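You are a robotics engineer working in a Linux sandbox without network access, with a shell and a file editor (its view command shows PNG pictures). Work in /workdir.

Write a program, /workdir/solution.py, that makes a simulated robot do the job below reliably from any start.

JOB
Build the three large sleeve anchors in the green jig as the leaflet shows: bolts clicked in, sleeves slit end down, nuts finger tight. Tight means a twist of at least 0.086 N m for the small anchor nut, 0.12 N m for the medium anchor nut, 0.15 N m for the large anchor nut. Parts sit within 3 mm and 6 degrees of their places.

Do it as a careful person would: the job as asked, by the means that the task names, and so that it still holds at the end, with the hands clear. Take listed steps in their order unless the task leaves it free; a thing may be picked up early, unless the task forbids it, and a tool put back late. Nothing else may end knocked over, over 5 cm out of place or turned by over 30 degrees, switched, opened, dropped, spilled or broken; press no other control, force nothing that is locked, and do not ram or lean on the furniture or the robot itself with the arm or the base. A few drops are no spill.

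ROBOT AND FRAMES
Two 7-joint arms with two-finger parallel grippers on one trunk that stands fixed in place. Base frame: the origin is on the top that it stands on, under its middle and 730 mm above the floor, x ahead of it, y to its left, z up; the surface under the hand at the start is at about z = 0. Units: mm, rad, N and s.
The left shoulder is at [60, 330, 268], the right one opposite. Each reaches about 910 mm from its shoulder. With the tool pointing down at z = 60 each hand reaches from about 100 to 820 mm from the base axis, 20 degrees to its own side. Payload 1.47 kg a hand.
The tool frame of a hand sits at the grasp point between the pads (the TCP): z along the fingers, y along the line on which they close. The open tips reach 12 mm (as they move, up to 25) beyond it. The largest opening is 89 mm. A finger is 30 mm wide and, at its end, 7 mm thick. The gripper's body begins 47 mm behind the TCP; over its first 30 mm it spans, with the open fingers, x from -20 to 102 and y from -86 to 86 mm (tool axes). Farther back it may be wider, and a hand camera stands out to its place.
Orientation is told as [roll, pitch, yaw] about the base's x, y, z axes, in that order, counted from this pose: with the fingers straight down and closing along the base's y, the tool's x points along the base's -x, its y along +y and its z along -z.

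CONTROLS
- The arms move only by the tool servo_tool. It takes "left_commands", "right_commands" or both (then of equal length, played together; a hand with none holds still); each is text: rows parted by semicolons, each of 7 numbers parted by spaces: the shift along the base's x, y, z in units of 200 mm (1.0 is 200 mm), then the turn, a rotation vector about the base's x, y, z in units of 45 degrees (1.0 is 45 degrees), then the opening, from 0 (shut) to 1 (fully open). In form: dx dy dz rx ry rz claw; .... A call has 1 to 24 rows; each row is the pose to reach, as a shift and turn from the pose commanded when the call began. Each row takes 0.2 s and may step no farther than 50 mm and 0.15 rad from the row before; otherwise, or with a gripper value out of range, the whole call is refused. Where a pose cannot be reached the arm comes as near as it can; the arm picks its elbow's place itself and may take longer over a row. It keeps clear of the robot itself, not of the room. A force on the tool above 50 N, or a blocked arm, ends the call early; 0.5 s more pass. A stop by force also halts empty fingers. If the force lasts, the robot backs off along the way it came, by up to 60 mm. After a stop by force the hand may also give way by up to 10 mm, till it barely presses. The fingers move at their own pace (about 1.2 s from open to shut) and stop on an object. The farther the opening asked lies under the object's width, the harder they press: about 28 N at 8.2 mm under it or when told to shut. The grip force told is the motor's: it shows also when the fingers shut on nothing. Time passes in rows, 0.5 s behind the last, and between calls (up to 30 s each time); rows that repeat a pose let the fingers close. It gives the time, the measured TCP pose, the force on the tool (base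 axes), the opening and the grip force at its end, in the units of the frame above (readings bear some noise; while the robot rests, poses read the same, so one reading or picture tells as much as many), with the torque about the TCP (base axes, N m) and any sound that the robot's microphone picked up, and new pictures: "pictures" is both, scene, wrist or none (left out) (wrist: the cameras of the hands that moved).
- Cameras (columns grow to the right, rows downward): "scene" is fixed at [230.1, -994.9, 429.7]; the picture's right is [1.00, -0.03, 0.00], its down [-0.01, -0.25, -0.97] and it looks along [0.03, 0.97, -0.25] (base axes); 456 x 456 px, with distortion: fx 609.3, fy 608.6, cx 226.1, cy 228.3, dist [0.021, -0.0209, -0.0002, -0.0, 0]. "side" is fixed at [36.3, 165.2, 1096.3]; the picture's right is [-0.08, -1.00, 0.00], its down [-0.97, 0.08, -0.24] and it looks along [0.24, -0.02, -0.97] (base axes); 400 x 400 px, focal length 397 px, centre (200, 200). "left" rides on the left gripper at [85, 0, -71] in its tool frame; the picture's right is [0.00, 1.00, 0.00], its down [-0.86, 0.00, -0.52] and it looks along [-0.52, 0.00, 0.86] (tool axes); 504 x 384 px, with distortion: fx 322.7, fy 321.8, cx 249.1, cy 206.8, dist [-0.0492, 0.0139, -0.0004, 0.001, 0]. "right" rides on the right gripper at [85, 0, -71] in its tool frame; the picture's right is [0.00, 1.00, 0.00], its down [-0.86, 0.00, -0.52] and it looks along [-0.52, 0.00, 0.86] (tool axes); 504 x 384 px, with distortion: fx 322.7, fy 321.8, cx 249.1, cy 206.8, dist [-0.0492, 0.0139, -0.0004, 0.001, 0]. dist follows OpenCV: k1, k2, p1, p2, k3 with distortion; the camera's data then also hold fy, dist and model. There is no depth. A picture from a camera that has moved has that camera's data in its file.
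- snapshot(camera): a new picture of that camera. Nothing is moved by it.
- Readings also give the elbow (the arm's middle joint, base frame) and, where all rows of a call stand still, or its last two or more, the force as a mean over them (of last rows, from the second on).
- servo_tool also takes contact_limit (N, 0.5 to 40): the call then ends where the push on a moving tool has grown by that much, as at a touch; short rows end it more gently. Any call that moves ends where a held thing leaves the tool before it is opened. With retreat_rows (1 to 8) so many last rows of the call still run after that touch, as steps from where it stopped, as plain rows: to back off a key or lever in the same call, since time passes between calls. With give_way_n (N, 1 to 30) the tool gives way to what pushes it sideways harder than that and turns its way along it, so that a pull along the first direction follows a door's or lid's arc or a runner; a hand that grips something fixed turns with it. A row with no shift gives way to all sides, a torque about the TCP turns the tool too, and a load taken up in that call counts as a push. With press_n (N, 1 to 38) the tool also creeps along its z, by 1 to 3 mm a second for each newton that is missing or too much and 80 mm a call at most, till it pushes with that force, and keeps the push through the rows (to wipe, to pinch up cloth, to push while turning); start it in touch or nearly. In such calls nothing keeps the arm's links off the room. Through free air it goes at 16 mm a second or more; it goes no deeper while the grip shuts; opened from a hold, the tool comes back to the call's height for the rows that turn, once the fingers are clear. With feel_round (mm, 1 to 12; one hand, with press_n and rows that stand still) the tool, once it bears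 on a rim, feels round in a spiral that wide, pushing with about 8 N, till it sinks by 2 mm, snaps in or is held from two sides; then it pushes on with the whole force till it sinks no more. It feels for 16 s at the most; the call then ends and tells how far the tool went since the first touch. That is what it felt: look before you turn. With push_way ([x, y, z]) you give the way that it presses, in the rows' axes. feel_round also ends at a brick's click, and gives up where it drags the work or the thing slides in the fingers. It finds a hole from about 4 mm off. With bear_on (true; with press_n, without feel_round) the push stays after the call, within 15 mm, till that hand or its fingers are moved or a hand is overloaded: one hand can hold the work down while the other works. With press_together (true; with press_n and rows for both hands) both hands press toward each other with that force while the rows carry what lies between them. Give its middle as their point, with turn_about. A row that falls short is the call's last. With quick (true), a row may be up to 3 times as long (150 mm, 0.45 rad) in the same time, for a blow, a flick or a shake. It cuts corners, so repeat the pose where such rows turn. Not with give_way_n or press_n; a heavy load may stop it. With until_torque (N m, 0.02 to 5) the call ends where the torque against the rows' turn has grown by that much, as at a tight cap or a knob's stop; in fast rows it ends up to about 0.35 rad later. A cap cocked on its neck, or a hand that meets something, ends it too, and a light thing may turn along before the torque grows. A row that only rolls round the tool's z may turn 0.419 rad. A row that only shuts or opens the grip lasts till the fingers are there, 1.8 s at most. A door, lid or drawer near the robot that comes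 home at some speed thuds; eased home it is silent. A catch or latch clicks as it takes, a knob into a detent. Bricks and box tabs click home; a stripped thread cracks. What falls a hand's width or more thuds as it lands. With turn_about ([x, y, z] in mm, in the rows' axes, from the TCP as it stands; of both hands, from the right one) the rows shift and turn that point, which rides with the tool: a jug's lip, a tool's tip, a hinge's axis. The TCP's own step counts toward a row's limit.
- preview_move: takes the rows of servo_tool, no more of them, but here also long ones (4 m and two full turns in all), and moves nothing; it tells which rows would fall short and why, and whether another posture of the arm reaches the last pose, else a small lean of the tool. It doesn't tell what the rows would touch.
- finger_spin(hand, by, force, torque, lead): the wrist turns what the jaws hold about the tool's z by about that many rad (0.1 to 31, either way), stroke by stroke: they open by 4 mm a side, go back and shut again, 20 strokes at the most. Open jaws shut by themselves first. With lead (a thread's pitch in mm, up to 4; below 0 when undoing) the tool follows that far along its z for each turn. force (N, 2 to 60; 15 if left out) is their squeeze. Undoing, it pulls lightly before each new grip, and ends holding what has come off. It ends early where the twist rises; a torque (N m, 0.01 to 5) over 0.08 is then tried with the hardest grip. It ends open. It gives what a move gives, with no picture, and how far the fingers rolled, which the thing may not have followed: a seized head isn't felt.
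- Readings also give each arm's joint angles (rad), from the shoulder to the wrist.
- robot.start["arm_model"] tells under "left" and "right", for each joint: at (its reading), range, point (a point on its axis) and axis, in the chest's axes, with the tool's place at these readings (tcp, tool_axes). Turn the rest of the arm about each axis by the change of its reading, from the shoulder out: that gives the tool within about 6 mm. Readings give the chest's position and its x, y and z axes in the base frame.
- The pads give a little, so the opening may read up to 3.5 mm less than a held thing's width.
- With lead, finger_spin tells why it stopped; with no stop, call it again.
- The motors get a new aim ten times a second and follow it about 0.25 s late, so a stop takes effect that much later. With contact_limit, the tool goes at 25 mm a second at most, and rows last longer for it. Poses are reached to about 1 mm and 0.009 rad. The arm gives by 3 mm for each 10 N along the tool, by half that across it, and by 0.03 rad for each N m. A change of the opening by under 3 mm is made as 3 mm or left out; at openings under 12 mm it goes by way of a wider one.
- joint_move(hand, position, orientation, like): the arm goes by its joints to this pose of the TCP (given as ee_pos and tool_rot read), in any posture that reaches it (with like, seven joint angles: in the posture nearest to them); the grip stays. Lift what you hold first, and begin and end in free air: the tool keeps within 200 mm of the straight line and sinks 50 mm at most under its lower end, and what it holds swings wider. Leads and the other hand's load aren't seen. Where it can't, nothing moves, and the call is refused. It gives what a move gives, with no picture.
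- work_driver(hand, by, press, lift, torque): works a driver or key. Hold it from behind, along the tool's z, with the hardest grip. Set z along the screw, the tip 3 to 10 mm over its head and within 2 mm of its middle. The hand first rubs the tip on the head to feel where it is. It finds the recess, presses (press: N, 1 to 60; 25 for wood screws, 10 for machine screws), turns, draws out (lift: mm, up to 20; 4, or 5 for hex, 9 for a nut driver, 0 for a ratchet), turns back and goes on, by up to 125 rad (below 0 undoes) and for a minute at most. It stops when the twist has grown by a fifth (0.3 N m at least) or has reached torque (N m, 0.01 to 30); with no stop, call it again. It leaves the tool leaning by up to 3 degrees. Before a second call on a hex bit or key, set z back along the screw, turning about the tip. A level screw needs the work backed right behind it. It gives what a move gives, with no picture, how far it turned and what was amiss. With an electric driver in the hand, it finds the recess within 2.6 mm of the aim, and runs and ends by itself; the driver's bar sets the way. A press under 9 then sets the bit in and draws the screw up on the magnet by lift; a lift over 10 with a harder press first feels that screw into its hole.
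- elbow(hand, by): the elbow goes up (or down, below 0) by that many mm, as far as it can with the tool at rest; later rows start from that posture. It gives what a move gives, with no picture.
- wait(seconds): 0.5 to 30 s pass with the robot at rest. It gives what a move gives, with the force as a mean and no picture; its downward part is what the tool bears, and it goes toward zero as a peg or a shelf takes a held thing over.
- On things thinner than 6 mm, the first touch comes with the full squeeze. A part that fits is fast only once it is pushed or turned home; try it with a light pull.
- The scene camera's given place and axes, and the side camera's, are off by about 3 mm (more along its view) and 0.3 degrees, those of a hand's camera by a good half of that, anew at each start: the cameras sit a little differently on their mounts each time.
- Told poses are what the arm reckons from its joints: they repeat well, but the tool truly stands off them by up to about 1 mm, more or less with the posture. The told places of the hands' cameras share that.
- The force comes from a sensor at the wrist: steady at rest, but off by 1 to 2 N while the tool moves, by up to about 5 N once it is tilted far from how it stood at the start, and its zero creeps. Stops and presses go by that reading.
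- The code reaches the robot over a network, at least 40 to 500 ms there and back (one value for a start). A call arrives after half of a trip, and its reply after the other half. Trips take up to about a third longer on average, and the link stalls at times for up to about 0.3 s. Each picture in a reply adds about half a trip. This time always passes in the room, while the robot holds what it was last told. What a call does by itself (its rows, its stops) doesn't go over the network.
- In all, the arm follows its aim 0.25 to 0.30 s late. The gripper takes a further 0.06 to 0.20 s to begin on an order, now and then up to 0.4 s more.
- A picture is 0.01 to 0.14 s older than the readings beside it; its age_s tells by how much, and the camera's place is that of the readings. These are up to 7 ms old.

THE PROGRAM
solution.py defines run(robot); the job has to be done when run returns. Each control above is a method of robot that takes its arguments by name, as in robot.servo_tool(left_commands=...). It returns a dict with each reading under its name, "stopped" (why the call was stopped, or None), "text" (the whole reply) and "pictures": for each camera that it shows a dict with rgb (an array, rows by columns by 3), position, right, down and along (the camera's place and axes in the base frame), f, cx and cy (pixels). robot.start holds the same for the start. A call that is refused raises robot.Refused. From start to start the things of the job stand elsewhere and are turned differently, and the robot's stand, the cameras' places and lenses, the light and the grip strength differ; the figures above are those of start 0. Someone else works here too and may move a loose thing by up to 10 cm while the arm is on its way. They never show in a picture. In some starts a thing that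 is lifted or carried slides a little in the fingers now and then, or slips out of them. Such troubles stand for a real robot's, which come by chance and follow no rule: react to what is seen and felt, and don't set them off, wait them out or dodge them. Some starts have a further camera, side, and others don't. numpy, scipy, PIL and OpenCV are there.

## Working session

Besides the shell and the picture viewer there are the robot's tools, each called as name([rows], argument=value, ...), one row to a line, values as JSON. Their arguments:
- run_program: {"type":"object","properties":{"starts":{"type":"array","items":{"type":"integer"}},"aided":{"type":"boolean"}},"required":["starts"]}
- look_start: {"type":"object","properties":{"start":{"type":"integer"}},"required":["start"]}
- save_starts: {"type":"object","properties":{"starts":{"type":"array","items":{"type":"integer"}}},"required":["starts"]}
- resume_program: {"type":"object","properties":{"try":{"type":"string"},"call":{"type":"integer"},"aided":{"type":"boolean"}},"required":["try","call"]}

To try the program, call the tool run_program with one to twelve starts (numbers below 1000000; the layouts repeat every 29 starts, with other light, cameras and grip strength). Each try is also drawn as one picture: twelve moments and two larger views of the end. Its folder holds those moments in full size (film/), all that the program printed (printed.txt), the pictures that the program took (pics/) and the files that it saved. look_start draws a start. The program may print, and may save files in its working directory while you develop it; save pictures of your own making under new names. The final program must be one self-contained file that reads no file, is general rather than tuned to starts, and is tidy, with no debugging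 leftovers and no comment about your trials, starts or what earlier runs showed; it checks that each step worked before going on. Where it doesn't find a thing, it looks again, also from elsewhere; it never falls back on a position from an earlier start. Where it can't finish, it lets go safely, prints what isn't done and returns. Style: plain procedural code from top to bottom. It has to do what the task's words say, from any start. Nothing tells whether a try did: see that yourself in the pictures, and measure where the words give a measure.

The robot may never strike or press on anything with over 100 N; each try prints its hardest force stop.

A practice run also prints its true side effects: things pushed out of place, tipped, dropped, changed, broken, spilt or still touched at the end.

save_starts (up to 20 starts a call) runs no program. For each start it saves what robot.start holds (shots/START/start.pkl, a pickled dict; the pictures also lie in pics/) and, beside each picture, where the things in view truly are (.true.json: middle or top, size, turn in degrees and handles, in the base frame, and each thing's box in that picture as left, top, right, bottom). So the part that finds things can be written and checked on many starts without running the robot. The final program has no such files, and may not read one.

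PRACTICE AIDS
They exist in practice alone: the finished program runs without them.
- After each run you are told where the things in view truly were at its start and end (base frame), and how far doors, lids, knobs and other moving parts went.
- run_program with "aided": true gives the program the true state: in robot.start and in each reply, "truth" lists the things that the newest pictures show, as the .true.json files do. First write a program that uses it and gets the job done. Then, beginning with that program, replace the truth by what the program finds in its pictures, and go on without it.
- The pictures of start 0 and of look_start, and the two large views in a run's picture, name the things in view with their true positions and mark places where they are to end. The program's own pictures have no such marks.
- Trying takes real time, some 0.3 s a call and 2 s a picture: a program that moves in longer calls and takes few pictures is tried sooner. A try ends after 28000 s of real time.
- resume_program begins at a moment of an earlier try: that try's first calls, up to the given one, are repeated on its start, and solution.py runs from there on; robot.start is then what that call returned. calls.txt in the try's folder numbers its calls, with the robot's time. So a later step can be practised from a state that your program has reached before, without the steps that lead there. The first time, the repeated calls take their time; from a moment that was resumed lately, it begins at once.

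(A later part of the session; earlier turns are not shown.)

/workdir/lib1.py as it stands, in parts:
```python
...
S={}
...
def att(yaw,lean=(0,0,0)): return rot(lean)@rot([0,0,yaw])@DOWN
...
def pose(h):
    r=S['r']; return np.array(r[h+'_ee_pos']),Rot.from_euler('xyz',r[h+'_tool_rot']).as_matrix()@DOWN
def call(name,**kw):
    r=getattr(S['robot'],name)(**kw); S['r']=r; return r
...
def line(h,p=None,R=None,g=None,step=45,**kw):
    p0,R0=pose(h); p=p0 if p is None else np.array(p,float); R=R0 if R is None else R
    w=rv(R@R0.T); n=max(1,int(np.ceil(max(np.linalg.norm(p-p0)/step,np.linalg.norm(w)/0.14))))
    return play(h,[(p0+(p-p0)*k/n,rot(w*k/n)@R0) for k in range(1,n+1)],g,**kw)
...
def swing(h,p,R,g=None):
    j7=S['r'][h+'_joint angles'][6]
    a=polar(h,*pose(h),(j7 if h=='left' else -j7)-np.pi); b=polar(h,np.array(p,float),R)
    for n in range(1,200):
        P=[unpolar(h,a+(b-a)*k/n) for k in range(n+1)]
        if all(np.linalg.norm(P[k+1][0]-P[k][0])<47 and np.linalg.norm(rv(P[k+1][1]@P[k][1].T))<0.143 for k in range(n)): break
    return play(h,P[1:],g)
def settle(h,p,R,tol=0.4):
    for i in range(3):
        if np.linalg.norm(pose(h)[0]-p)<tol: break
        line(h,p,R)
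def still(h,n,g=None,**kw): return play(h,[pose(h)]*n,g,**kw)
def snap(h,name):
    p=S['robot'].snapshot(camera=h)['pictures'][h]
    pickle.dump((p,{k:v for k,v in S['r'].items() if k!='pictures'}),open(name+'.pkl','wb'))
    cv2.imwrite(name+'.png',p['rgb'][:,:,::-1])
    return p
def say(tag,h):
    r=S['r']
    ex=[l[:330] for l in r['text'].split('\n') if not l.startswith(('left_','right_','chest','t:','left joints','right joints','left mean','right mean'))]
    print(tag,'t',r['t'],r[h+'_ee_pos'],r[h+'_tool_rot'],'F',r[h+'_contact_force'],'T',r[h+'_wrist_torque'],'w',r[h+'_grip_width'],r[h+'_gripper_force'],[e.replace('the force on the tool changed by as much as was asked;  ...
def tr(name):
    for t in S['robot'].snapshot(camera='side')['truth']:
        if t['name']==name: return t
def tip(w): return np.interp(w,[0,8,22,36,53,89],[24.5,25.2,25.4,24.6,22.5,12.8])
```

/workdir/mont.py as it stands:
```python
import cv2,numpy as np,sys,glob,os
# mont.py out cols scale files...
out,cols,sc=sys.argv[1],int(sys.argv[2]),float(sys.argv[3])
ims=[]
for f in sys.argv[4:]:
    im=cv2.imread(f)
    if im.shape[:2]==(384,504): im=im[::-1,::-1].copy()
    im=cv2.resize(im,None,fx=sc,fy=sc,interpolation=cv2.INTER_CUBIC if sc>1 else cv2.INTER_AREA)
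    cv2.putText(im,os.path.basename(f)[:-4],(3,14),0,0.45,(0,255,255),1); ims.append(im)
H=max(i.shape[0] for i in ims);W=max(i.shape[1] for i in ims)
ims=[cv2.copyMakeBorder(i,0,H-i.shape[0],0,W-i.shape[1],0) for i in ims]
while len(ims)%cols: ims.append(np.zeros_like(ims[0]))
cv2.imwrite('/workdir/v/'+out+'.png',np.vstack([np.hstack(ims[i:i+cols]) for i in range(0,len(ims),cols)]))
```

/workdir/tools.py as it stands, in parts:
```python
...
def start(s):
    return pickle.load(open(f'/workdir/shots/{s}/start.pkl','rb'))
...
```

run_program(starts=[7], aided=true)

```text
start 7: the program ran to its end; ended at 328 s after 176 calls; force stops 3, the hardest at 104 N; side effects: none; picture: runs/008_start7/film.png
truly, at the start (base frame, mm): small slit sleeve middle [114.0, 177.0, 29.0], turned 155.0 degrees; small anchor washer middle [345.0, -226.0, 19.0], turned -90.0 degrees; medium slit sleeve middle [449.0, 453.0, 35.0], turned -8.0 degrees; medium anchor washer middle [345.0, -94.0, 19.0], turned -90.0 degrees; large slit sleeve middle [190.0, 166.0, 41.0], turned 73.0 degrees; large anchor washer middle [345.0, -160.0, 19.0], turned -90.0 degrees; small cone bolt middle [345.0, 345.0, 54.0], turned -90.0 degrees; small anchor nut middle [516.0, -61.0, 5.0], turned -102.0 degrees; medium cone bolt middle [345.0, 455.0, 62.0], turned -90.0 degrees; medium anchor nut middle [189.0, -76.0, 6.0], turned -166.0 degrees; large cone bolt middle [345.0, 400.0, 69.0], turned -90.0 degrees; large anchor nut middle [125.0, -212.0, 8.0], turned -80.0 degrees; sleeve anchor leaflet middle [550.0, 186.0, 133.0], turned -95.0 degrees; nut and washer board middle [310.0, -160.0, 11.0], turned -90.0 degrees; bolt and sleeve board middle [310.0, 400.0,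 15.0], turned -90.0 degrees
truly, at the end (base frame, mm): small slit sleeve middle [114.0, 177.0, 29.0], turned 155.0 degrees; small anchor washer middle [292.0, 206.0, 32.0], turned 16.0 degrees; medium slit sleeve middle [290.0, 120.0, 67.0], turned -80.0 degrees; medium anchor washer middle [290.0, 121.0, 104.0], turned 0.0 degrees; large slit sleeve middle [290.0, 36.0, 73.0], turned 124.0 degrees; large anchor washer middle [290.0, 35.0, 116.0], turned -8.0 degrees; small cone bolt middle [308.0, 344.0, 35.0], turned -90.0 degrees; small anchor nut middle [516.0, -61.0, 5.0], turned -102.0 degrees; medium cone bolt middle [290.0, 120.0, 67.0], turned -90.0 degrees; medium anchor nut middle [189.0, -76.0, 6.0], turned -166.0 degrees; large cone bolt middle [290.0, 35.0, 74.0], turned -89.0 degrees; large anchor nut middle [125.0, -212.0, 8.0], turned -80.0 degrees; bolt and sleeve board middle [309.0, 400.0, 15.0], turned -90.0 degrees; sleeve anchor leaflet middle [550.0, 186.0, 133.0], turned -95.0 degrees; nut and washer board middle [310.0, -160.0, 11.0], turned -90.0 degrees
0.003, -0.005, -1.562] F [-0.2, 0.1, 0.3] T [0.01, -0.06, 0.0] w 36.8 26.9 ['stops so far: 3, the hardest at 104 N']
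lift t 247.6 [345.0, -160.4, 199.7] [-0.002, 0.003, -1.571] F [-0.3, 0.2, -0.3] T [-0.02, -0.06, -0.01] w 36.8 26.3 ['stops so far: 3, the hardest at 104 N']
down t 256.9 [290.5, 35.0, 135.5] [-0.002, -0.004, 0.003] F [-0.4, -0.1, 0.7] T [0.0, -0.06, 0.0] w 36.5 25.8 ['stops so far: 3, the hardest at 104 N', "stopped in row 16 (right hand): the force on the tool changed by as much as was asked; the commanded pose now lies on the row's line, as far along as the tool got"]
{'name': 'large anchor washer', 'centre': [290.0, 35.0, 116.0], 'size': [37.0, 37.0, 3.0], 'yaw': -8.0, 'tilt': 0, 'foot_top_z': [114.0, 117.0]}
== washer medium 1.5
grip t 272.0 [346.0, -94.6, 38.8] [0.002, -0.002, -1.571] F [0.0, 0.2, 0.3] T [-0.02, -0.02, -0.01] w 30.0 28.0 ['stops so far: 3, the hardest at 104 N']
lift t 274.6 [345.0, -93.6, 200.0] [0.002, -0.002, -1.571] F [-0.2, 0.1, 0.2] T [0.0, -0.03, 0.0] w 30.0 28.3 ['stops so far: 3, the hardest at 104 N']
down t 286.4 [291.2, 120.4, 139.2] [-0.005, 0.003, -0.002] F [-0.6, -0.1, 0.3] T [-0.02, -0.05, 0.0] w 30.0 27.3 ['stops so far: 3, the hardest at 104 N', "stopped in row 7 (right hand): the force on the tool changed by as much as was asked; the commanded pose now lies on the row's line, as far along as the tool got"]
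feel t 292.8 [290.2, 120.4, 123.1] [-0.007, -0.003, -0.005] F [-0.1, -0.8, 0.9] T [-0.01, -0.04, 0.0] w 30.0 27.8 ['the right tool went since the first touch: [-1.5, -0.3, -15.9]', 'stops so far: 3, the hardest at 104 N', 'stopped in row 3 (right hand): it sank and bears again, or is held from two sides; the commanded pose is now the measured one']
{'name': 'medium anchor washer', 'centre': [290.0, 121.0, 104.0], 'size': [30.0, 30.0, 3.0], 'yaw': 0.0, 'tilt': 0, 'foot_top_z': [102.0, 105.0]}
== washer small 3
grip t 307.4 [345.4, -226.4, 39.3] [0.0, 0.005, -1.574] F [-0.3, 0.2, -0.1] T [-0.02, -0.07, 0.0] w 24.0 28.3 ['stops so far: 3, the hardest at 104 N']
lift t 309.1 [344.4, -226.1, 199.7] [0.003, -0.004, -1.564] F [0.0, 0.1, 0.1] T [0.01, -0.01, -0.02] w 24.0 27.9 ['stops so far: 3, the hardest at 104 N']
down t 322.5 [292.8, 205.0, 99.8] [0.002, 0.0, -0.003] F [0.0, 0.0, 0.0] T [0.02, -0.01, -0.02] w 23.5 27.7 ['stops so far: 3, the hardest at 104 N']
{'name': 'small anchor washer', 'centre': [292.0, 206.0, 32.0], 'size': [24.0, 24.0, 3.0], 'yaw': 16.0, 'tilt': 0, 'foot_top_z': [30.0, 33.0]}
```

```bash
cd /workdir; d=$(ls -d runs/* | tail -1); grep -v -E "^(grip|lift)" $d/printed.txt | cut -c1-520; grep -E "^lift" $d/printed.txt | sed 's/.*F/F/'
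```

```text
== bolt large
push t 32.4 [291.4, 33.4, 130.4] [-0.002, -0.003, -1.569] F [-2.4, 1.2, 16.9] T [0.16, 0.28, 0.0] w 19.5 28.2 
top t 39.2 [290.1, 36.0, 160.1] [-0.002, -0.001, -1.569] F [-0.1, 0.4, 0.4] T [-0.05, -0.01, 0.0] w 0.0 21.8 ["stopped in row 5 (left hand): the force on the tool changed by as much as was asked; the commanded pose now lies on the row's line, as far along as the tool got"]
press t 40.8 [290.8, 34.9, 158.8] [0.002, -0.001, -1.569] F [-0.3, 0.2, 1.3] T [0.03, 0.06, 0.0] w 0.0 21.7 ['heard: snap', 'stops so far: 1, the hardest at 60 N', 'stopped in row 4 (left hand): the force on the tool passed its limit at 60 N (the readings are from after the stop); the commanded pose is now the measured one']
== bolt medium
push t 64.3 [291.4, 119.0, 115.1] [0.0, 0.0, -1.571] F [-3.2, 2.0, 18.8] T [0.17, 0.27, 0.01] w 15.5 28.3 ['stops so far: 1, the hardest at 60 N']
top t 71.6 [289.5, 120.8, 144.7] [0.002, -0.002, -1.571] F [0.0, 0.4, 1.0] T [-0.05, 0.02, -0.01] w 0.0 22.7 ['stops so far: 1, the hardest at 60 N', "stopped in row 5 (left hand): the force on the tool changed by as much as was asked; the commanded pose now lies on the row's line, as far along as the tool got"]
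press t 73.3 [291.6, 118.8, 143.8] [0.005, 0.0, -1.573] F [-0.4, 0.3, 0.8] T [0.0, -0.03, 0.0] w 0.0 22.2 ['heard: snap', 'stops so far: 2, the hardest at 104 N', 'stopped in row 4 (left hand): the force on the tool passed its limit at 104 N (the readings are from after the stop); the commanded pose is now the measured one']
== bolt small
push t 97.3 [290.2, 205.4, 91.5] [0.0, 0.0, -1.57] F [-0.1, 0.3, -0.1] T [-0.05, 0.0, 0.0] w 0.0 22.6 ['stops so far: 2, the hardest at 104 N']
top t 105.7 [289.9, 205.0, 118.5] [-0.002, -0.002, -1.571] F [-0.2, 0.3, 0.0] T [-0.04, -0.02, 0.0] w 0.0 22.7 ['stops so far: 2, the hardest at 104 N']
press t 108.3 [290.5, 205.0, 70.4] [-0.002, -0.002, -1.571] F [0.2, 0.2, 0.3] T [-0.03, 0.03, 0.01] w 0.0 23.4 ['stops so far: 2, the hardest at 104 N']
== sleeve large 0
down t 133.8 [289.9, 34.9, 196.1] [-0.004, 0.002, -1.576] F [0.1, 0.3, -1.2] T [-0.1, -0.06, 0.0] w 24.8 28.1 ['stops so far: 2, the hardest at 104 N']
down2 t 138.3 [290.2, 34.9, 116.7] [0.0, -0.005, -1.576] F [-0.2, -0.3, 0.7] T [-0.04, 0.05, 0.0] w 24.8 28.2 ['stops so far: 2, the hardest at 104 N', "stopped in row 18 (left hand): the force on the tool changed by as much as was asked; the commanded pose now lies on the row's line, as far along as the tool got"]
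{'name': 'large slit sleeve', 'centre': [290.0, 36.0, 73.0], 'size': [25.0, 25.0, 82.0], 'yaw': 124.0, 'tilt': 0, 'foot_top_z': [32.0, 114.0]}
== sleeve medium 1.5
down t 169.3 [291.6, 119.8, 190.6] [-0.005, -0.004, -1.571] F [-0.6, -0.3, 0.2] T [-0.05, 0.08, 0.0] w 19.5 27.7 ['stops so far: 2, the hardest at 104 N', "stopped in row 7 (left hand): the force on the tool changed by as much as was asked; the commanded pose now lies on the row's line, as far along as the tool got"]
feel t 182.3 [290.6, 119.8, 110.6] [0.0, -0.002, -1.572] F [-2.5, -1.3, 0.1] T [-0.03, 0.11, 0.0] w 19.5 27.2 ['stops so far: 2, the hardest at 104 N']
down2 t 183.9 [290.3, 120.0, 104.5] [-0.002, -0.002, -1.572] F [-3.4, -0.9, 1.3] T [-0.04, 0.1, 0.0] w 19.5 28.7 ['stops so far: 2, the hardest at 104 N', "stopped in row 3 (left hand): the force on the tool changed by as much as was asked; the commanded pose now lies on the row's line, as far along as the tool got"]
{'name': 'medium slit sleeve', 'centre': [290.0, 120.0, 67.0], 'size': [20.0, 20.0, 70.0], 'yaw': -80.0, 'tilt': 0, 'foot_top_z': [32.0, 102.0]}
== sleeve small 3
down t 224.7 [293.5, 204.9, 142.5] [-0.002, 0.004, 0.003] F [-0.2, 0.1, 0.1] T [0.01, -0.03, -0.01] w 0.0 21.6 ['stops so far: 3, the hardest at 104 N']
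down2 t 228.7 [293.5, 204.4, 68.2] [0.002, -0.004, 0.005] F [-0.3, 0.1, 0.3] T [0.01, -0.05, 0.0] w 0.0 21.4 ['stops so far: 3, the hardest at 104 N']
{'name': 'small slit sleeve', 'centre': [114.0, 177.0, 29.0], 'size': [16.0, 16.0, 58.0], 'yaw': 155.0, 'tilt': 0, 'foot_top_z': [0.0, 58.0]}
== washer large 0
down t 256.9 [290.5, 35.0, 135.5] [-0.002, -0.004, 0.003] F [-0.4, -0.1, 0.7] T [0.0, -0.06, 0.0] w 36.5 25.8 ['stops so far: 3, the hardest at 104 N', "stopped in row 16 (right hand): the force on the tool changed by as much as was asked; the commanded pose now lies on the row's line, as far along as the tool got"]
{'name': 'large anchor washer', 'centre': [290.0, 35.0, 116.0], 'size': [37.0, 37.0, 3.0], 'yaw': -8.0, 'tilt': 0, 'foot_top_z': [114.0, 117.0]}
== washer medium 1.5
down t 286.4 [291.2, 120.4, 139.2] [-0.005, 0.003, -0.002] F [-0.6, -0.1, 0.3] T [-0.02, -0.05, 0.0] w 30.0 27.3 ['stops so far: 3, the hardest at 104 N', "stopped in row 7 (right hand): the force on the tool changed by as much as was asked; the commanded pose now lies on the row's line, as far along as the tool got"]
feel t 292.8 [290.2, 120.4, 123.1] [-0.007, -0.003, -0.005] F [-0.1, -0.8, 0.9] T [-0.01, -0.04, 0.0] w 30.0 27.8 ['the right tool went since the first touch: [-1.5, -0.3, -15.9]', 'stops so far: 3, the hardest at 104 N', 'stopped in row 3 (right hand): it sank and bears again, or is held from two sides; the commanded pose is now the measured one']
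{'name': 'medium anchor washer', 'centre': [290.0, 121.0, 104.0], 'size': [30.0, 30.0, 3.0], 'yaw': 0.0, 'tilt': 0, 'foot_top_z': [102.0, 105.0]}
== washer small 3
down t 322.5 [292.8, 205.0, 99.8] [0.002, 0.0, -0.003] F [0.0, 0.0, 0.0] T [0.02, -0.01, -0.02] w 23.5 27.7 ['stops so far: 3, the hardest at 104 N']
{'name': 'small anchor washer', 'centre': [292.0, 206.0, 32.0], 'size': [24.0, 24.0, 3.0], 'yaw': 16.0, 'tilt': 0, 'foot_top_z': [30.0, 33.0]}
F [0.1, -0.1, -2.9] T [0.0, 0.01, 0.0] w 19.5 28.2 
F [0.2, 0.1, -1.6] T [-0.02, 0.03, 0.0] w 15.5 27.7 ['stops so far: 1, the hardest at 60 N']
F [-0.3, 0.6, -0.3] T [-0.08, -0.05, 0.0] w 0.0 22.7 ['stops so far: 2, the hardest at 104 N', 'stopped in row 5 (left hand): the held thing left the tool; the commanded pose is now the measured one']
F [-0.3, 0.0, -0.6] T [-0.02, -0.04, 0.0] w 24.8 28.1 ['stops so far: 2, the hardest at 104 N']
F [0.5, 0.3, -0.8] T [-0.04, 0.07, 0.0] w 19.5 27.6 ['stops so far: 2, the hardest at 104 N']
F [0.0, 0.2, 0.2] T [-0.01, -0.01, 0.0] w 0.0 21.4 ['right hand out of reach, approached as far as the arm can: row 1 (row 1: the arm would meet the other arm; short by 38.0 mm and 0.017 rad)', 'stops so far: 3, the hardest at 104 N']
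F [-0.3, 0.2, -0.3] T [-0.02, -0.06, -0.01] w 36.8 26.3 ['stops so far: 3, the hardest at 104 N']
F [-0.2, 0.1, 0.2] T [0.0, -0.03, 0.0] w 30.0 28.3 ['stops so far: 3, the hardest at 104 N']
F [0.0, 0.1, 0.1] T [0.01, -0.01, -0.02] w 24.0 27.9 ['stops so far: 3, the hardest at 104 N']
```

```bash
cd /workdir; d=$(ls -d runs/* | tail -1); python3 mont.py a 4 0.9 $d/{sl_large,sl2_large,sl3_large,sl_medium,wa_large,wa2_large,wa3_large,wa_medium}.png; grep -B3 -A1 "held thing left" $d/printed.txt | cut -c1-200 | head; sed -n 30,42p $d/calls.txt | tr '\n' ';'; tail -3 $d/calls.txt
```

```text
press t 73.3 [291.6, 118.8, 143.8] [0.005, 0.0, -1.573] F [-0.4, 0.3, 0.8] T [0.0, -0.03, 0.0] w 0.0 22.2 ['heard: snap', 'stops so far: 2, the hardest at 104 N', 'stopped in row 4 (left hand): the fo
== bolt small
grip t 84.6 [345.1, 345.2, 94.2] [-0.003, 0.0, -1.573] F [-0.5, 0.5, 0.1] T [-0.07, -0.03, 0.0] w 11.5 28.0 ['stops so far: 2, the hardest at 104 N']
lift t 86.3 [344.7, 344.7, 241.9] [0.003, 0.0, -1.571] F [-0.3, 0.6, -0.3] T [-0.08, -0.05, 0.0] w 0.0 22.7 ['stops so far: 2, the hardest at 104 N', 'stopped in row 5 (left hand): the held thing left
push t 97.3 [290.2, 205.4, 91.5] [0.0, 0.0, -1.57] F [-0.1, 0.3, -0.1] T [-0.05, 0.0, 0.0] w 0.0 22.6 ['stops so far: 2, the hardest at 104 N']
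30 64.3 s servo_tool;31 66.7 s servo_tool;32 68.0 s servo_tool;33 69.8 s servo_tool;34 71.6 s servo_tool;35 73.3 s servo_tool;36 75.2 s servo_tool;37 77.5 s servo_tool;38 79.4 s servo_tool;39 80.6 s servo_tool;40 81.7 s servo_tool;41 82.8 s servo_tool;42 84.6 s servo_tool;174 326.1 s servo_tool
175 326.5 s snapshot
176 327.1 s snapshot
```

View /workdir/v/a.png

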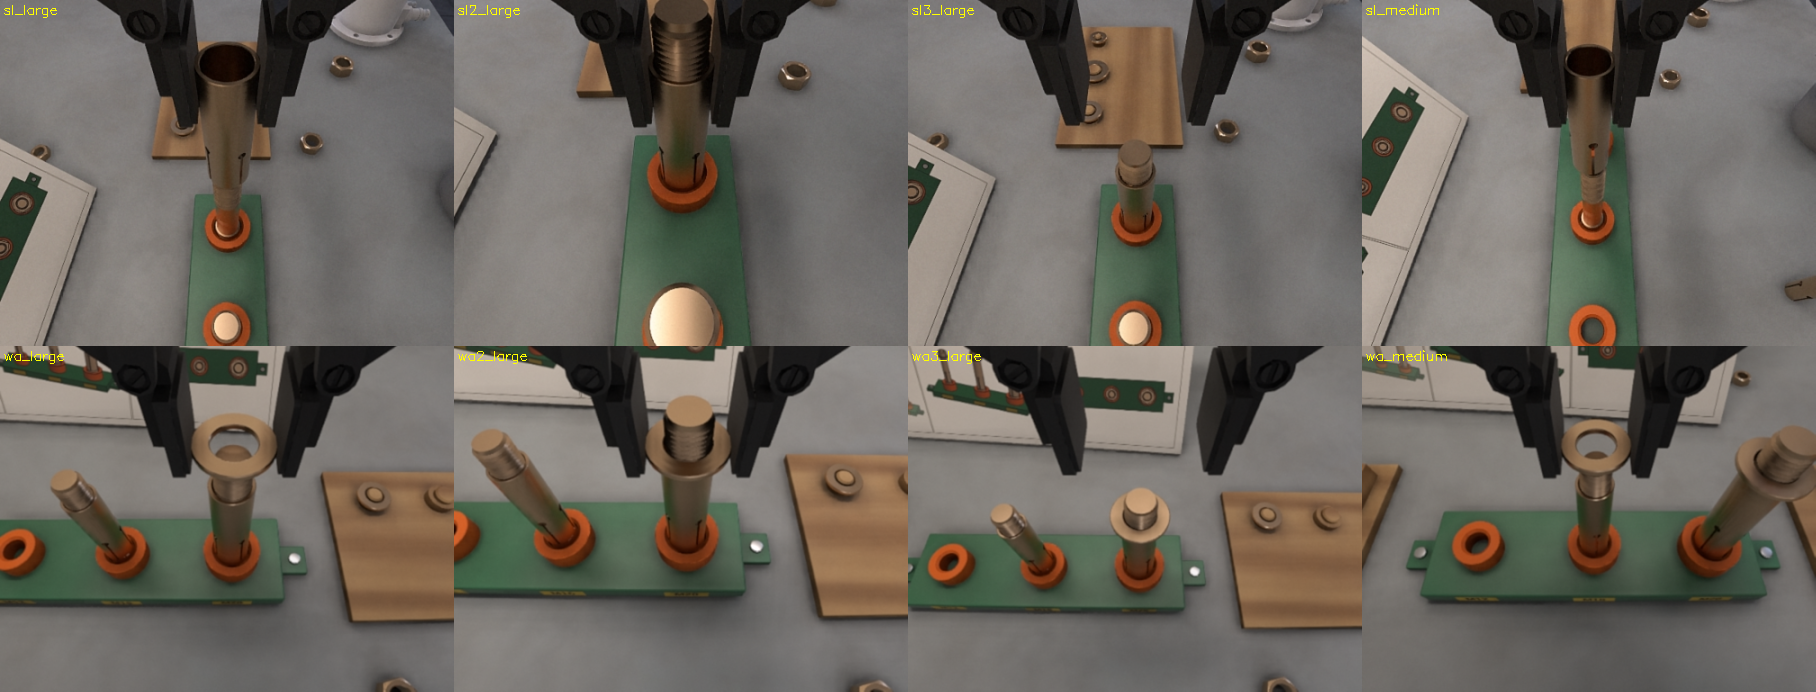

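```bash
cd /workdir; cat > ex.py <<'EOF'
SZ={'small':dict(d=12,L=90,sl=58,sd=16,y=205,wd=24,af=19,nh=10,pitch=1.75),'medium':dict(d=16,L=105,sl=70,sd=20,y=120,wd=30,af=24,nh=13,pitch=2),'large':dict(d=20,L=120,sl=82,sd=25,y=35,wd=37,af=30,nh=16,pitch=2.5)}
def run(robot):
    S['robot']=robot; S['r']=robot.wait(seconds=0.5); S['g']={'left':0.3,'right':0.4}
    h='right'
    swing(h,[300,-160,200],att(-1.57)); say('a',h)
    for i in range(3):
        call('wait',seconds=0.5); say('w',h); c=snap(h,'w%d'%i); p,R=pose(h); print((R.T@(c['position']-p)).round(2),(R.T@np.stack([c['right'],c['down'],c['along']],1)).T.round(4).ravel()[[0,2,3,4,6]])
    for nm,xy,yaw,off in(('medium',(189,-76),np.radians(-166+180-60),0),):
        s=SZ[nm]; R=att(yaw)
        swing(h,[*xy,150],R,g=(s['af']+20)/89); line(h,[*xy,60],R); snap(h,'n0')
        p=np.array([*xy,2+tip(s['af'])]); line(h,p+[0,0,3],R); settle(h,p,R); still(h,1,0); say('grip',h); snap(h,'n1')
        line(h,[*xy,200],R); R=att(-0.3); swing(h,[290,s['y'],200],R)
        z=14+s['L']+2+tip(s['af']); p=np.array([290+off,s['y'],z+5]); line(h,p,R); settle(h,p,R); snap(h,'n2')
        line(h,p-[0,0,15],R,step=1.5,contact_limit=3); say('down',h); snap(h,'n3')
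        for i in range(4):
            call('finger_spin',hand=h,by=10,lead=s['pitch'],torque=0.2); say('spin',h); print(S['r']['text'][-700:]); snap(h,'n4_%d'%i)
            print(tr(nm+' anchor nut'))
EOF
cat lib1.py ex.py > solution.py
```

```text
(no output)
```

resume_program(try="008_start7", call=174, aided=true)

```text
start 7: the program ran to its end; ended at 536 s after 38 calls; force stops 3, the hardest at 104 N; side effects: none; picture: runs/009_start7/film.png
truly, at the start (base frame, mm): small slit sleeve middle [114.0, 177.0, 29.0], turned 155.0 degrees; small anchor washer middle [345.0, -226.0, 19.0], turned -90.0 degrees; medium slit sleeve middle [449.0, 453.0, 35.0], turned -8.0 degrees; medium anchor washer middle [345.0, -94.0, 19.0], turned -90.0 degrees; large slit sleeve middle [190.0, 166.0, 41.0], turned 73.0 degrees; large anchor washer middle [345.0, -160.0, 19.0], turned -90.0 degrees; small cone bolt middle [345.0, 345.0, 54.0], turned -90.0 degrees; small anchor nut middle [516.0, -61.0, 5.0], turned -102.0 degrees; medium cone bolt middle [345.0, 455.0, 62.0], turned -90.0 degrees; medium anchor nut middle [189.0, -76.0, 6.0], turned -166.0 degrees; large cone bolt middle [345.0, 400.0, 69.0], turned -90.0 degrees; large anchor nut middle [125.0, -212.0, 8.0], turned -80.0 degrees; sleeve anchor leaflet middle [550.0, 186.0, 133.0], turned -95.0 degrees; nut and washer board middle [310.0, -160.0, 11.0], turned -90.0 degrees; bolt and sleeve board middle [310.0, 400.0, 15.0], turned -90.0 degrees
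truly, at the end (base frame, mm): small slit sleeve middle [114.0, 177.0, 29.0], turned 155.0 degrees; small anchor washer middle [292.0, 206.0, 32.0], turned 16.0 degrees; medium slit sleeve middle [290.0, 120.0, 67.0], turned -80.0 degrees; medium anchor washer middle [290.0, 120.0, 104.0], turned 0.0 degrees; large slit sleeve middle [290.0, 36.0, 73.0], turned 124.0 degrees; large anchor washer middle [290.0, 35.0, 116.0], turned -8.0 degrees; small cone bolt middle [308.0, 344.0, 35.0], turned -90.0 degrees; small anchor nut middle [516.0, -61.0, 5.0], turned -102.0 degrees; medium cone bolt middle [290.0, 120.0, 67.0], turned -90.0 degrees; medium anchor nut middle [290.0, 120.0, 111.0], turned 125.0 degrees; large cone bolt middle [290.0, 35.0, 74.0], turned -89.0 degrees; large anchor nut middle [125.0, -212.0, 8.0], turned -80.0 degrees; sleeve anchor leaflet middle [550.0, 186.0, 133.0], turned -95.0 degrees; bolt and sleeve board middle [309.0, 400.0, 15.0], turned -90.0 degrees; nut and washer board middle [310.0, -160.0, 11.0], turned -90.0 degrees
 2.594]
right_elbow: [121.0, -233.0, 542.9]
chest position: [-0.0, 0.2, 267.9]
chest axes: [[1.0, 0.0, 0.0], [0.0, 1.0, 0.0], [0.0, 0.0, 1.0]]
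stops so far: 3, the hardest at 104 N
fingers rolled: 10.001
strokes: 4
{'name': 'medium anchor nut', 'centre': [290.0, 120.0, 118.0], 'size': [24.0, 28.0, 13.0], 'yaw': 157.0, 'tilt': 0, 'foot_top_z': [111.0, 124.0]}
spin t 484.4 [289.8, 119.7, 136.2] [0.009, 0.012, -2.026] F [-0.1, 0.2, 0.0] T [0.0, -0.03, -0.01] w 41.5 0.1 ['stops so far: 3, the hardest at 104 N', 'fingers rolled: 10.001', 'strokes: 5']
t_wrist_torque: [-0.03, 0.02, -0.01]
left_grip_width: 32.0
left_gripper_force: 0.1
left_joint angles: [-1.002, -0.429, -0.3, 2.107, -0.133, 1.443, 1.74]
left_elbow: [5.9, 273.8, 555.1]
right_ee_pos: [289.8, 119.7, 136.2]
right_tool_rot: [0.009, 0.012, -2.026]
right_contact_force: [-0.1, 0.2, 0.0]
right_mean force: [-0.21, 0.05, 0.04]
right_wrist_torque: [0.0, -0.03, -0.01]
right_grip_width: 41.5
right_gripper_force: 0.1
right_joint angles: [0.63, 0.244, 0.494, 2.051, -0.162, 0.869, 0.101]
right_elbow: [139.0, -241.8, 541.1]
chest position: [-0.0, 0.2, 267.9]
chest axes: [[1.0, 0.0, 0.0], [0.0, 1.0, 0.0], [0.0, 0.0, 1.0]]
stops so far: 3, the hardest at 104 N
fingers rolled: 10.001
strokes: 5
{'name': 'medium anchor nut', 'centre': [290.0, 120.0, 114.0], 'size': [24.0, 28.0, 13.0], 'yaw': -56.0, 'tilt': 0, 'foot_top_z': [108.0, 121.0]}
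spin t 534.8 [289.8, 119.6, 133.0] [0.007, 0.018, -2.529] F [0.1, 0.0, 0.1] T [0.03, 0.0, -0.02] w 41.2 0.0 ['stops so far: 3, the hardest at 104 N', 'fingers rolled: 9.634', 'strokes: 6', 'stopped: the twist at the wrist rose to the torque asked for']

left_gripper_force: 0.0
left_joint angles: [-1.002, -0.429, -0.3, 2.107, -0.133, 1.443, 1.74]
left_elbow: [5.9, 273.8, 555.1]
right_ee_pos: [289.8, 119.6, 133.0]
right_tool_rot: [0.007, 0.018, -2.529]
right_contact_force: [0.1, 0.0, 0.1]
right_mean force: [-0.11, 0.07, 0.03]
right_wrist_torque: [0.03, 0.0, -0.02]
right_grip_width: 41.2
right_gripper_force: 0.0
right_joint angles: [0.677, 0.243, 0.449, 2.056, -0.159, 0.86, 0.604]
right_elbow: [137.1, -238.9, 541.0]
chest position: [-0.0, 0.2, 267.9]
chest axes: [[1.0, 0.0, 0.0], [0.0, 1.0, 0.0], [0.0, 0.0, 1.0]]
stops so far: 3, the hardest at 104 N
fingers rolled: 9.634
strokes: 6
stopped: the twist at the wrist rose to the torque asked for
{'name': 'medium anchor nut', 'centre': [290.0, 120.0, 111.0], 'size': [24.0, 28.0, 13.0], 'yaw': 125.0, 'tilt': 0, 'foot_top_z': [105.0, 118.0]}
```

```bash
cd /workdir; d=$(ls -d runs/* | tail -1); grep -v -E "^(left_|right_|chest|[0-9 .,\[-]+\]$)" $d/printed.txt | sed "s/'stops so far[^']*',\?//" | cut -c1-600 | head -50; python3 mont.py a 4 0.9 $d/n*.png
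```

```text
a t 330.9 [299.9, -160.0, 199.7] [-0.005, 0.007, -1.566] F [-0.2, 0.3, 0.2] T [-0.02, -0.04, 0.0] w 36.5 0.1 []
w t 332.2 [300.0, -159.6, 199.7] [-0.007, 0.005, -1.564] F [-0.3, 0.3, 0.2] T [-0.02, -0.06, -0.01] w 36.5 0.1 []
[ 85.25  -0.61 -70.07] [ 1.300e-03 -1.400e-03 -8.563e-01  3.000e-04 -5.167e-01]
w t 334.3 [300.0, -159.6, 199.7] [-0.007, 0.005, -1.564] F [-0.2, 0.3, 0.2] T [-0.02, -0.04, 0.0] w 36.5 0.0 []
[ 85.25  -0.61 -70.07] [ 1.300e-03 -1.400e-03 -8.563e-01  3.000e-04 -5.167e-01]
w t 336.3 [300.0, -159.6, 199.7] [-0.007, 0.005, -1.564] F [-0.3, 0.3, 0.2] T [-0.03, -0.06, -0.01] w 36.5 0.0 []
[ 85.25  -0.71 -70.07] [ 1.300e-03 -1.400e-03 -8.563e-01  4.000e-04 -5.167e-01]
grip t 347.6 [189.5, -75.8, 26.9] [0.0, -0.004, -0.803] F [-0.3, -0.1, 0.2] T [0.04, -0.05, 0.0] w 27.5 27.9 []
down t 359.5 [289.7, 119.8, 145.6] [0.004, -0.004, -0.3] F [-0.4, 0.4, -0.3] T [-0.03, -0.03, -0.01] w 27.5 28.0 [ "stopped in row 6 (right hand): the force on the tool changed by as much as was asked; the commanded pose now lies on the row's line, as far along as the tool got"]
spin t 391.7 [290.5, 119.9, 141.8] [0.002, -0.005, 2.269] F [-0.2, 0.0, 0.1] T [0.01, -0.03, -0.01] w 41.5 0.0 [ 'fingers rolled: 10.001', 'strokes: 4']
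wrist_torque: [-0.06, -0.02, -0.02]
stops so far: 3, the hardest at 104 N
fingers rolled: 10.001
strokes: 4
{'name': 'medium anchor nut', 'centre': [290.0, 120.0, 121.0], 'size': [24.0, 28.0, 13.0], 'yaw': 10.0, 'tilt': 0, 'foot_top_z': [114.0, 127.0]}
spin t 433.6 [290.0, 119.8, 139.4] [-0.007, 0.002, 1.691] F [0.0, 0.0, 0.1] T [0.02, 0.0, 0.0] w 41.5 0.0 [ 'fingers rolled: 10.001', 'strokes: 4']
stops so far: 3, the hardest at 104 N
fingers rolled: 10.001
strokes: 4
{'name': 'medium anchor nut', 'centre': [290.0, 120.0, 118.0], 'size': [24.0, 28.0, 13.0], 'yaw': 157.0, 'tilt': 0, 'foot_top_z': [111.0, 124.0]}
spin t 484.4 [289.8, 119.7, 136.2] [0.009, 0.012, -2.026] F [-0.1, 0.2, 0.0] T [0.0, -0.03, -0.01] w 41.5 0.1 [ 'fingers rolled: 10.001', 'strokes: 5']
t_wrist_torque: [-0.03, 0.02, -0.01]
stops so far: 3, the hardest at 104 N
fingers rolled: 10.001
strokes: 5
{'name': 'medium anchor nut', 'centre': [290.0, 120.0, 114.0], 'size': [24.0, 28.0, 13.0], 'yaw': -56.0, 'tilt': 0, 'foot_top_z': [108.0, 121.0]}
spin t 534.8 [289.8, 119.6, 133.0] [0.007, 0.018, -2.529] F [0.1, 0.0, 0.1] T [0.03, 0.0, -0.02] w 41.2 0.0 [ 'fingers rolled: 9.634', 'strokes: 6', 'stopped: the twist at the wrist rose to the torque asked for']

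stops so far: 3, the hardest at 104 N
fingers rolled: 9.634
strokes: 6
stopped: the twist at the wrist rose to the torque asked for
{'name': 'medium anchor nut', 'centre': [290.0, 120.0, 111.0], 'size': [24.0, 28.0, 13.0], 'yaw': 125.0, 'tilt': 0, 'foot_top_z': [105.0, 118.0]}
```

View /workdir/v/a.png

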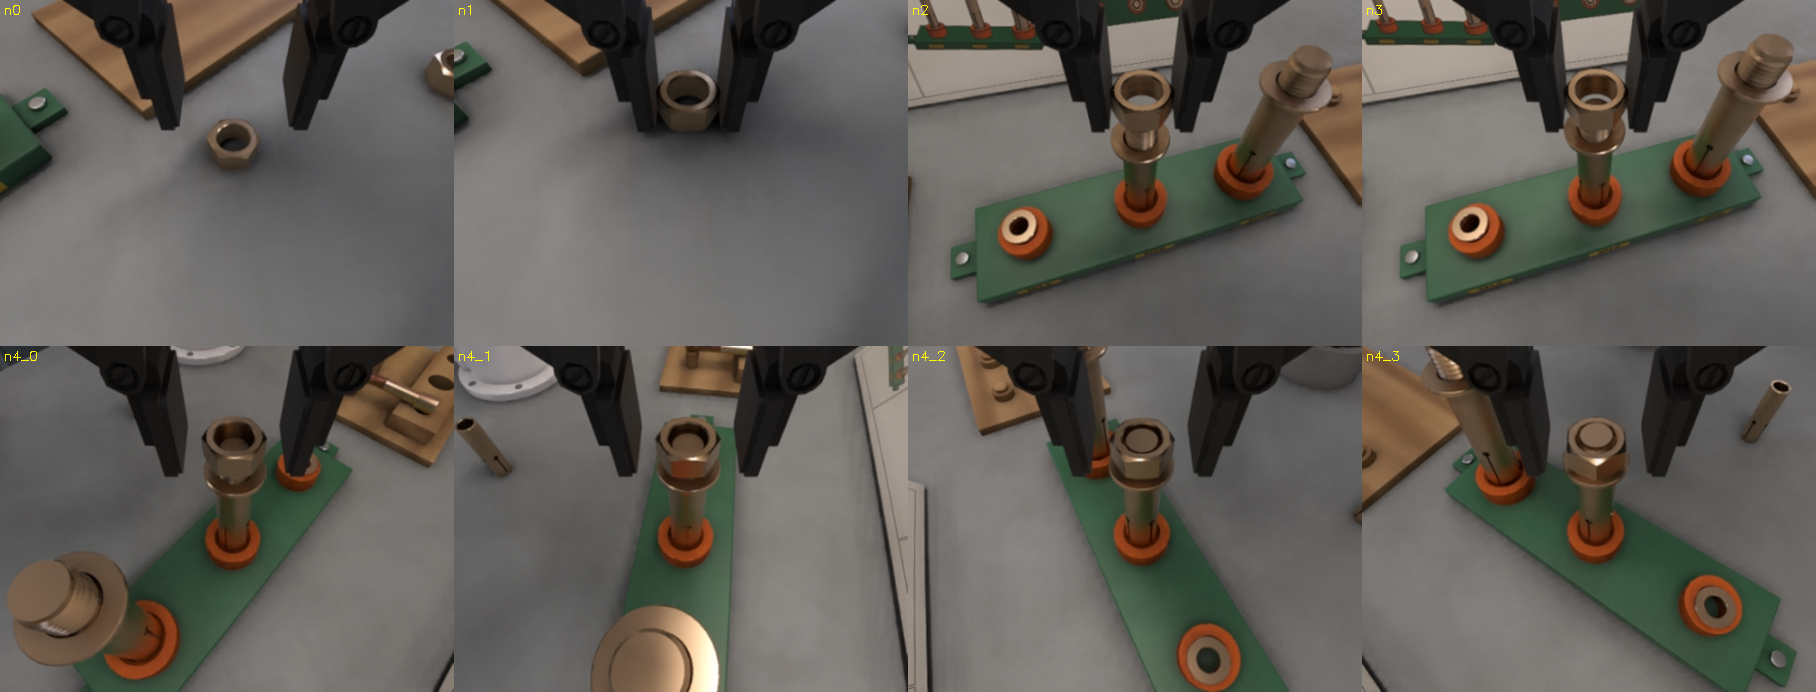

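```bash
cd /workdir; df -h . | tail -1; mkdir -p src; cat > src/motion.py <<'EOF'
import numpy as np, cv2, pickle, time
from scipy.spatial.transform import Rotation as Rot
DOWN=np.diag([-1.,1.,-1.])
SH={'left':np.array([60,330.]),'right':np.array([60,-330.])}
S={}
def rot(v): return Rot.from_rotvec(v).as_matrix()
def rv(R): return Rot.from_matrix(R).as_rotvec()
def att(yaw,lean=(0,0,0)): return rot(lean)@rot([0,0,yaw])@DOWN
def split(R):
    z=R[:,2]; a=np.cross([0,0,-1.],z); n=np.linalg.norm(a)
    lean=a/n*np.arctan2(n,-z[2]) if n>1e-9 else np.zeros(3)
    M=rot(-lean)@R@DOWN
    return np.arctan2(M[1,0],M[0,0]),lean
def wrap(a,mid=0): return (a-mid+np.pi)%(2*np.pi)-np.pi+mid
def init(robot):
    S['robot']=robot; S['r']=robot.start; S['g']={h:(0 if robot.start[h+'_gripper_force']>10 else min(1,robot.start[h+'_grip_width']/89)) for h in SH}
    S['log']=[]
def pose(h):
    r=S['r']; return np.array(r[h+'_ee_pos']),Rot.from_euler('xyz',r[h+'_tool_rot']).as_matrix()@DOWN
def call(name,**kw):
    r=getattr(S['robot'],name)(**kw); S['r']=r; return r
def play2(paths,**kw):
    n=max(len(p) for p in paths.values())
    paths={h:p+[p[-1]]*(n-len(p)) for h,p in paths.items()}
    for i in range(0,n,24):
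        cmd={}
        for h,poses in paths.items():
            p,R=pose(h) if i==0 else poses[i-1]
            cmd[h+'_commands']=';'.join(' '.join('%.5f'%v for v in [*((q-p)/200),*(rv(Q@R.T)/(np.pi/4)),S['g'][h]]) for q,Q in poses[i:i+24])
        r=call('servo_tool',**cmd,**kw)
        if r['stopped']: break
    return r
def play(h,poses,g=None,**kw):
    if g is not None: S['g'][h]=g
    return play2({h:poses},**kw)
def line(h,p=None,R=None,g=None,step=45,**kw):
    p0,R0=pose(h); p=p0 if p is None else np.array(p,float); R=R0 if R is None else R
    w=rv(R@R0.T); n=max(1,int(np.ceil(max(np.linalg.norm(p-p0)/step,np.linalg.norm(w)/0.14))))
    return play(h,[(p0+(p-p0)*k/n,rot(w*k/n)@R0) for k in range(1,n+1)],g,**kw)
def polar(h,p,R,mid=-np.pi):
    d=p[:2]-SH[h]; az=np.arctan2(d[1],d[0]); yaw,lean=split(R)
    return np.array([np.hypot(*d),az,p[2],wrap(yaw-az,mid),*lean])
def unpolar(h,c): return np.array([*(SH[h]+c[0]*np.array([np.cos(c[1]),np.sin(c[1])])),c[2]]),att(c[1]+c[3],c[4:])
def arc(h,p,R):
    j7=S['r'][h+'_joint angles'][6]
    a=polar(h,*pose(h),(j7 if h=='left' else -j7)-np.pi); b=polar(h,np.array(p,float),R)
    for n in range(1,200):
        P=[unpolar(h,a+(b-a)*k/n) for k in range(n+1)]
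        if all(np.linalg.norm(P[k+1][0]-P[k][0])<47 and np.linalg.norm(rv(P[k+1][1]@P[k][1].T))<0.143 for k in range(n)): break
    return P[1:]
def swing(h,p,R,g=None): return play(h,arc(h,p,R),g)
def settle(h,p,R,tol=0.4):
    for i in range(3):
        if np.linalg.norm(pose(h)[0]-p)<tol: break
        line(h,p,R)
def still(h,n,g=None,**kw): return play(h,[pose(h)]*n,g,**kw)
def snap(h,name):
    r=S['robot'].snapshot(camera=h); p=dict(r['pictures'][h]); q=dict(p); q['rgb']=cv2.imencode('.png',p['rgb'])[1]
    q['tag']=name; q['hand']=h; q['truth']=r.get('truth')
    if h in SH: q['pose']=pose(h); q['width']=S['r'][h+'_grip_width']; q['joints']=S['r'][h+'_joint angles']
    with open('pics.pkl','ab') as f: pickle.dump(q,f)
    return p
def say(tag,h):
    r=S['r']
    ex=[l[:230] for l in r['text'].split('\n') if not l.startswith(('left_','right_','chest','t:','left joints','right joints','stops so far'))]
    print(tag,'t',r['t'],r[h+'_ee_pos'],r[h+'_tool_rot'],'F',r[h+'_contact_force'],'T',r[h+'_wrist_torque'],'w',r[h+'_grip_width'],r[h+'_gripper_force'],[e.split('; the commanded')[0].replace('the force on the tool changed by as much as was asked','touch') for e in ex] or '')
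def tr(name):
    for t in S['robot'].snapshot(camera='side')['truth']:
        if t['name']==name: return t
def tip(w): return np.interp(w,[0,8,22,36,53,89],[24.5,25.2,25.4,24.6,22.5,12.8])
EOF
cat > ex.py <<'EOF'
def run(robot):
    init(robot); T={t['name']:t for t in robot.start['truth']}
    S['g']={'left':0,'right':0}
    z=270
    swing('left',[300,700,z],att(-np.pi/2)); swing('right',[300,-50,z],att(-np.pi/2))
    for yaw,ys in((-np.pi/2,(700,550,400,250,100)),(np.pi/2,(100,250,400,550,700))):
        for y in ys:
            play2({'left':arc('left',[300,y,z],att(yaw)),'right':arc('right',[300,y-750,z],att(yaw))})
            say('L','left'); say('R','right')
            snap('left','survey'); snap('right','survey')
    # jig place from the washer and bolt boards (rough)
    c=[]
    for f in range(1): pass
    jy=find_jig(); print('jig',jy)
    for h,o in(('right','left'),('left','right')):
        swing(o,[60,700 if o=='left' else -700,350],att(0 if o=='left' else np.pi))
        y=np.clip(jy,-1e3,235) if h=='right' else jy
        az=np.arctan2(y-SH[h][1],230)
        rels=(-5.5,-3.9,-2.4,-0.8) if h=='right' else (-5.5,-3.9,-2.4,-0.8)
        for k,rel in enumerate(rels):
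            swing(h,[290,y,(150,200,150,200)[k]],att(az+rel),g=(1,1,0.4,0)[k]); say('cal',h); snap(h,'cal')
        line(h,[290,y,z])
def find_jig():
    P=[]
    with open('pics.pkl','rb') as f:
        while True:
            try: c=pickle.load(f)
            except EOFError: break
            im=cv2.imdecode(c['rgb'],1).astype(float); v,u=np.nonzero((im[...,1]>1.25*im[...,0])&(im[...,1]>1.15*im[...,2])&(im[...,1]>25))
            d=((u-c['cx'])/c['f'])[:,None]*c['right']+((v-c['cy'])/c['f'])[:,None]*c['down']+c['along']
            p=c['position']+d*((14-c['position'][2])/d[:,2:]); P.append(p[(abs(p[:,0]-290)<40)&(abs(p[:,1]-120)<360)])
    y=np.concatenate(P)[:,1]; return (np.percentile(y,2)+np.percentile(y,98))/2
EOF
cat src/motion.py ex.py > solution.py
```

```text
/dev/vda        252G  1.6G   80G   2% /
```

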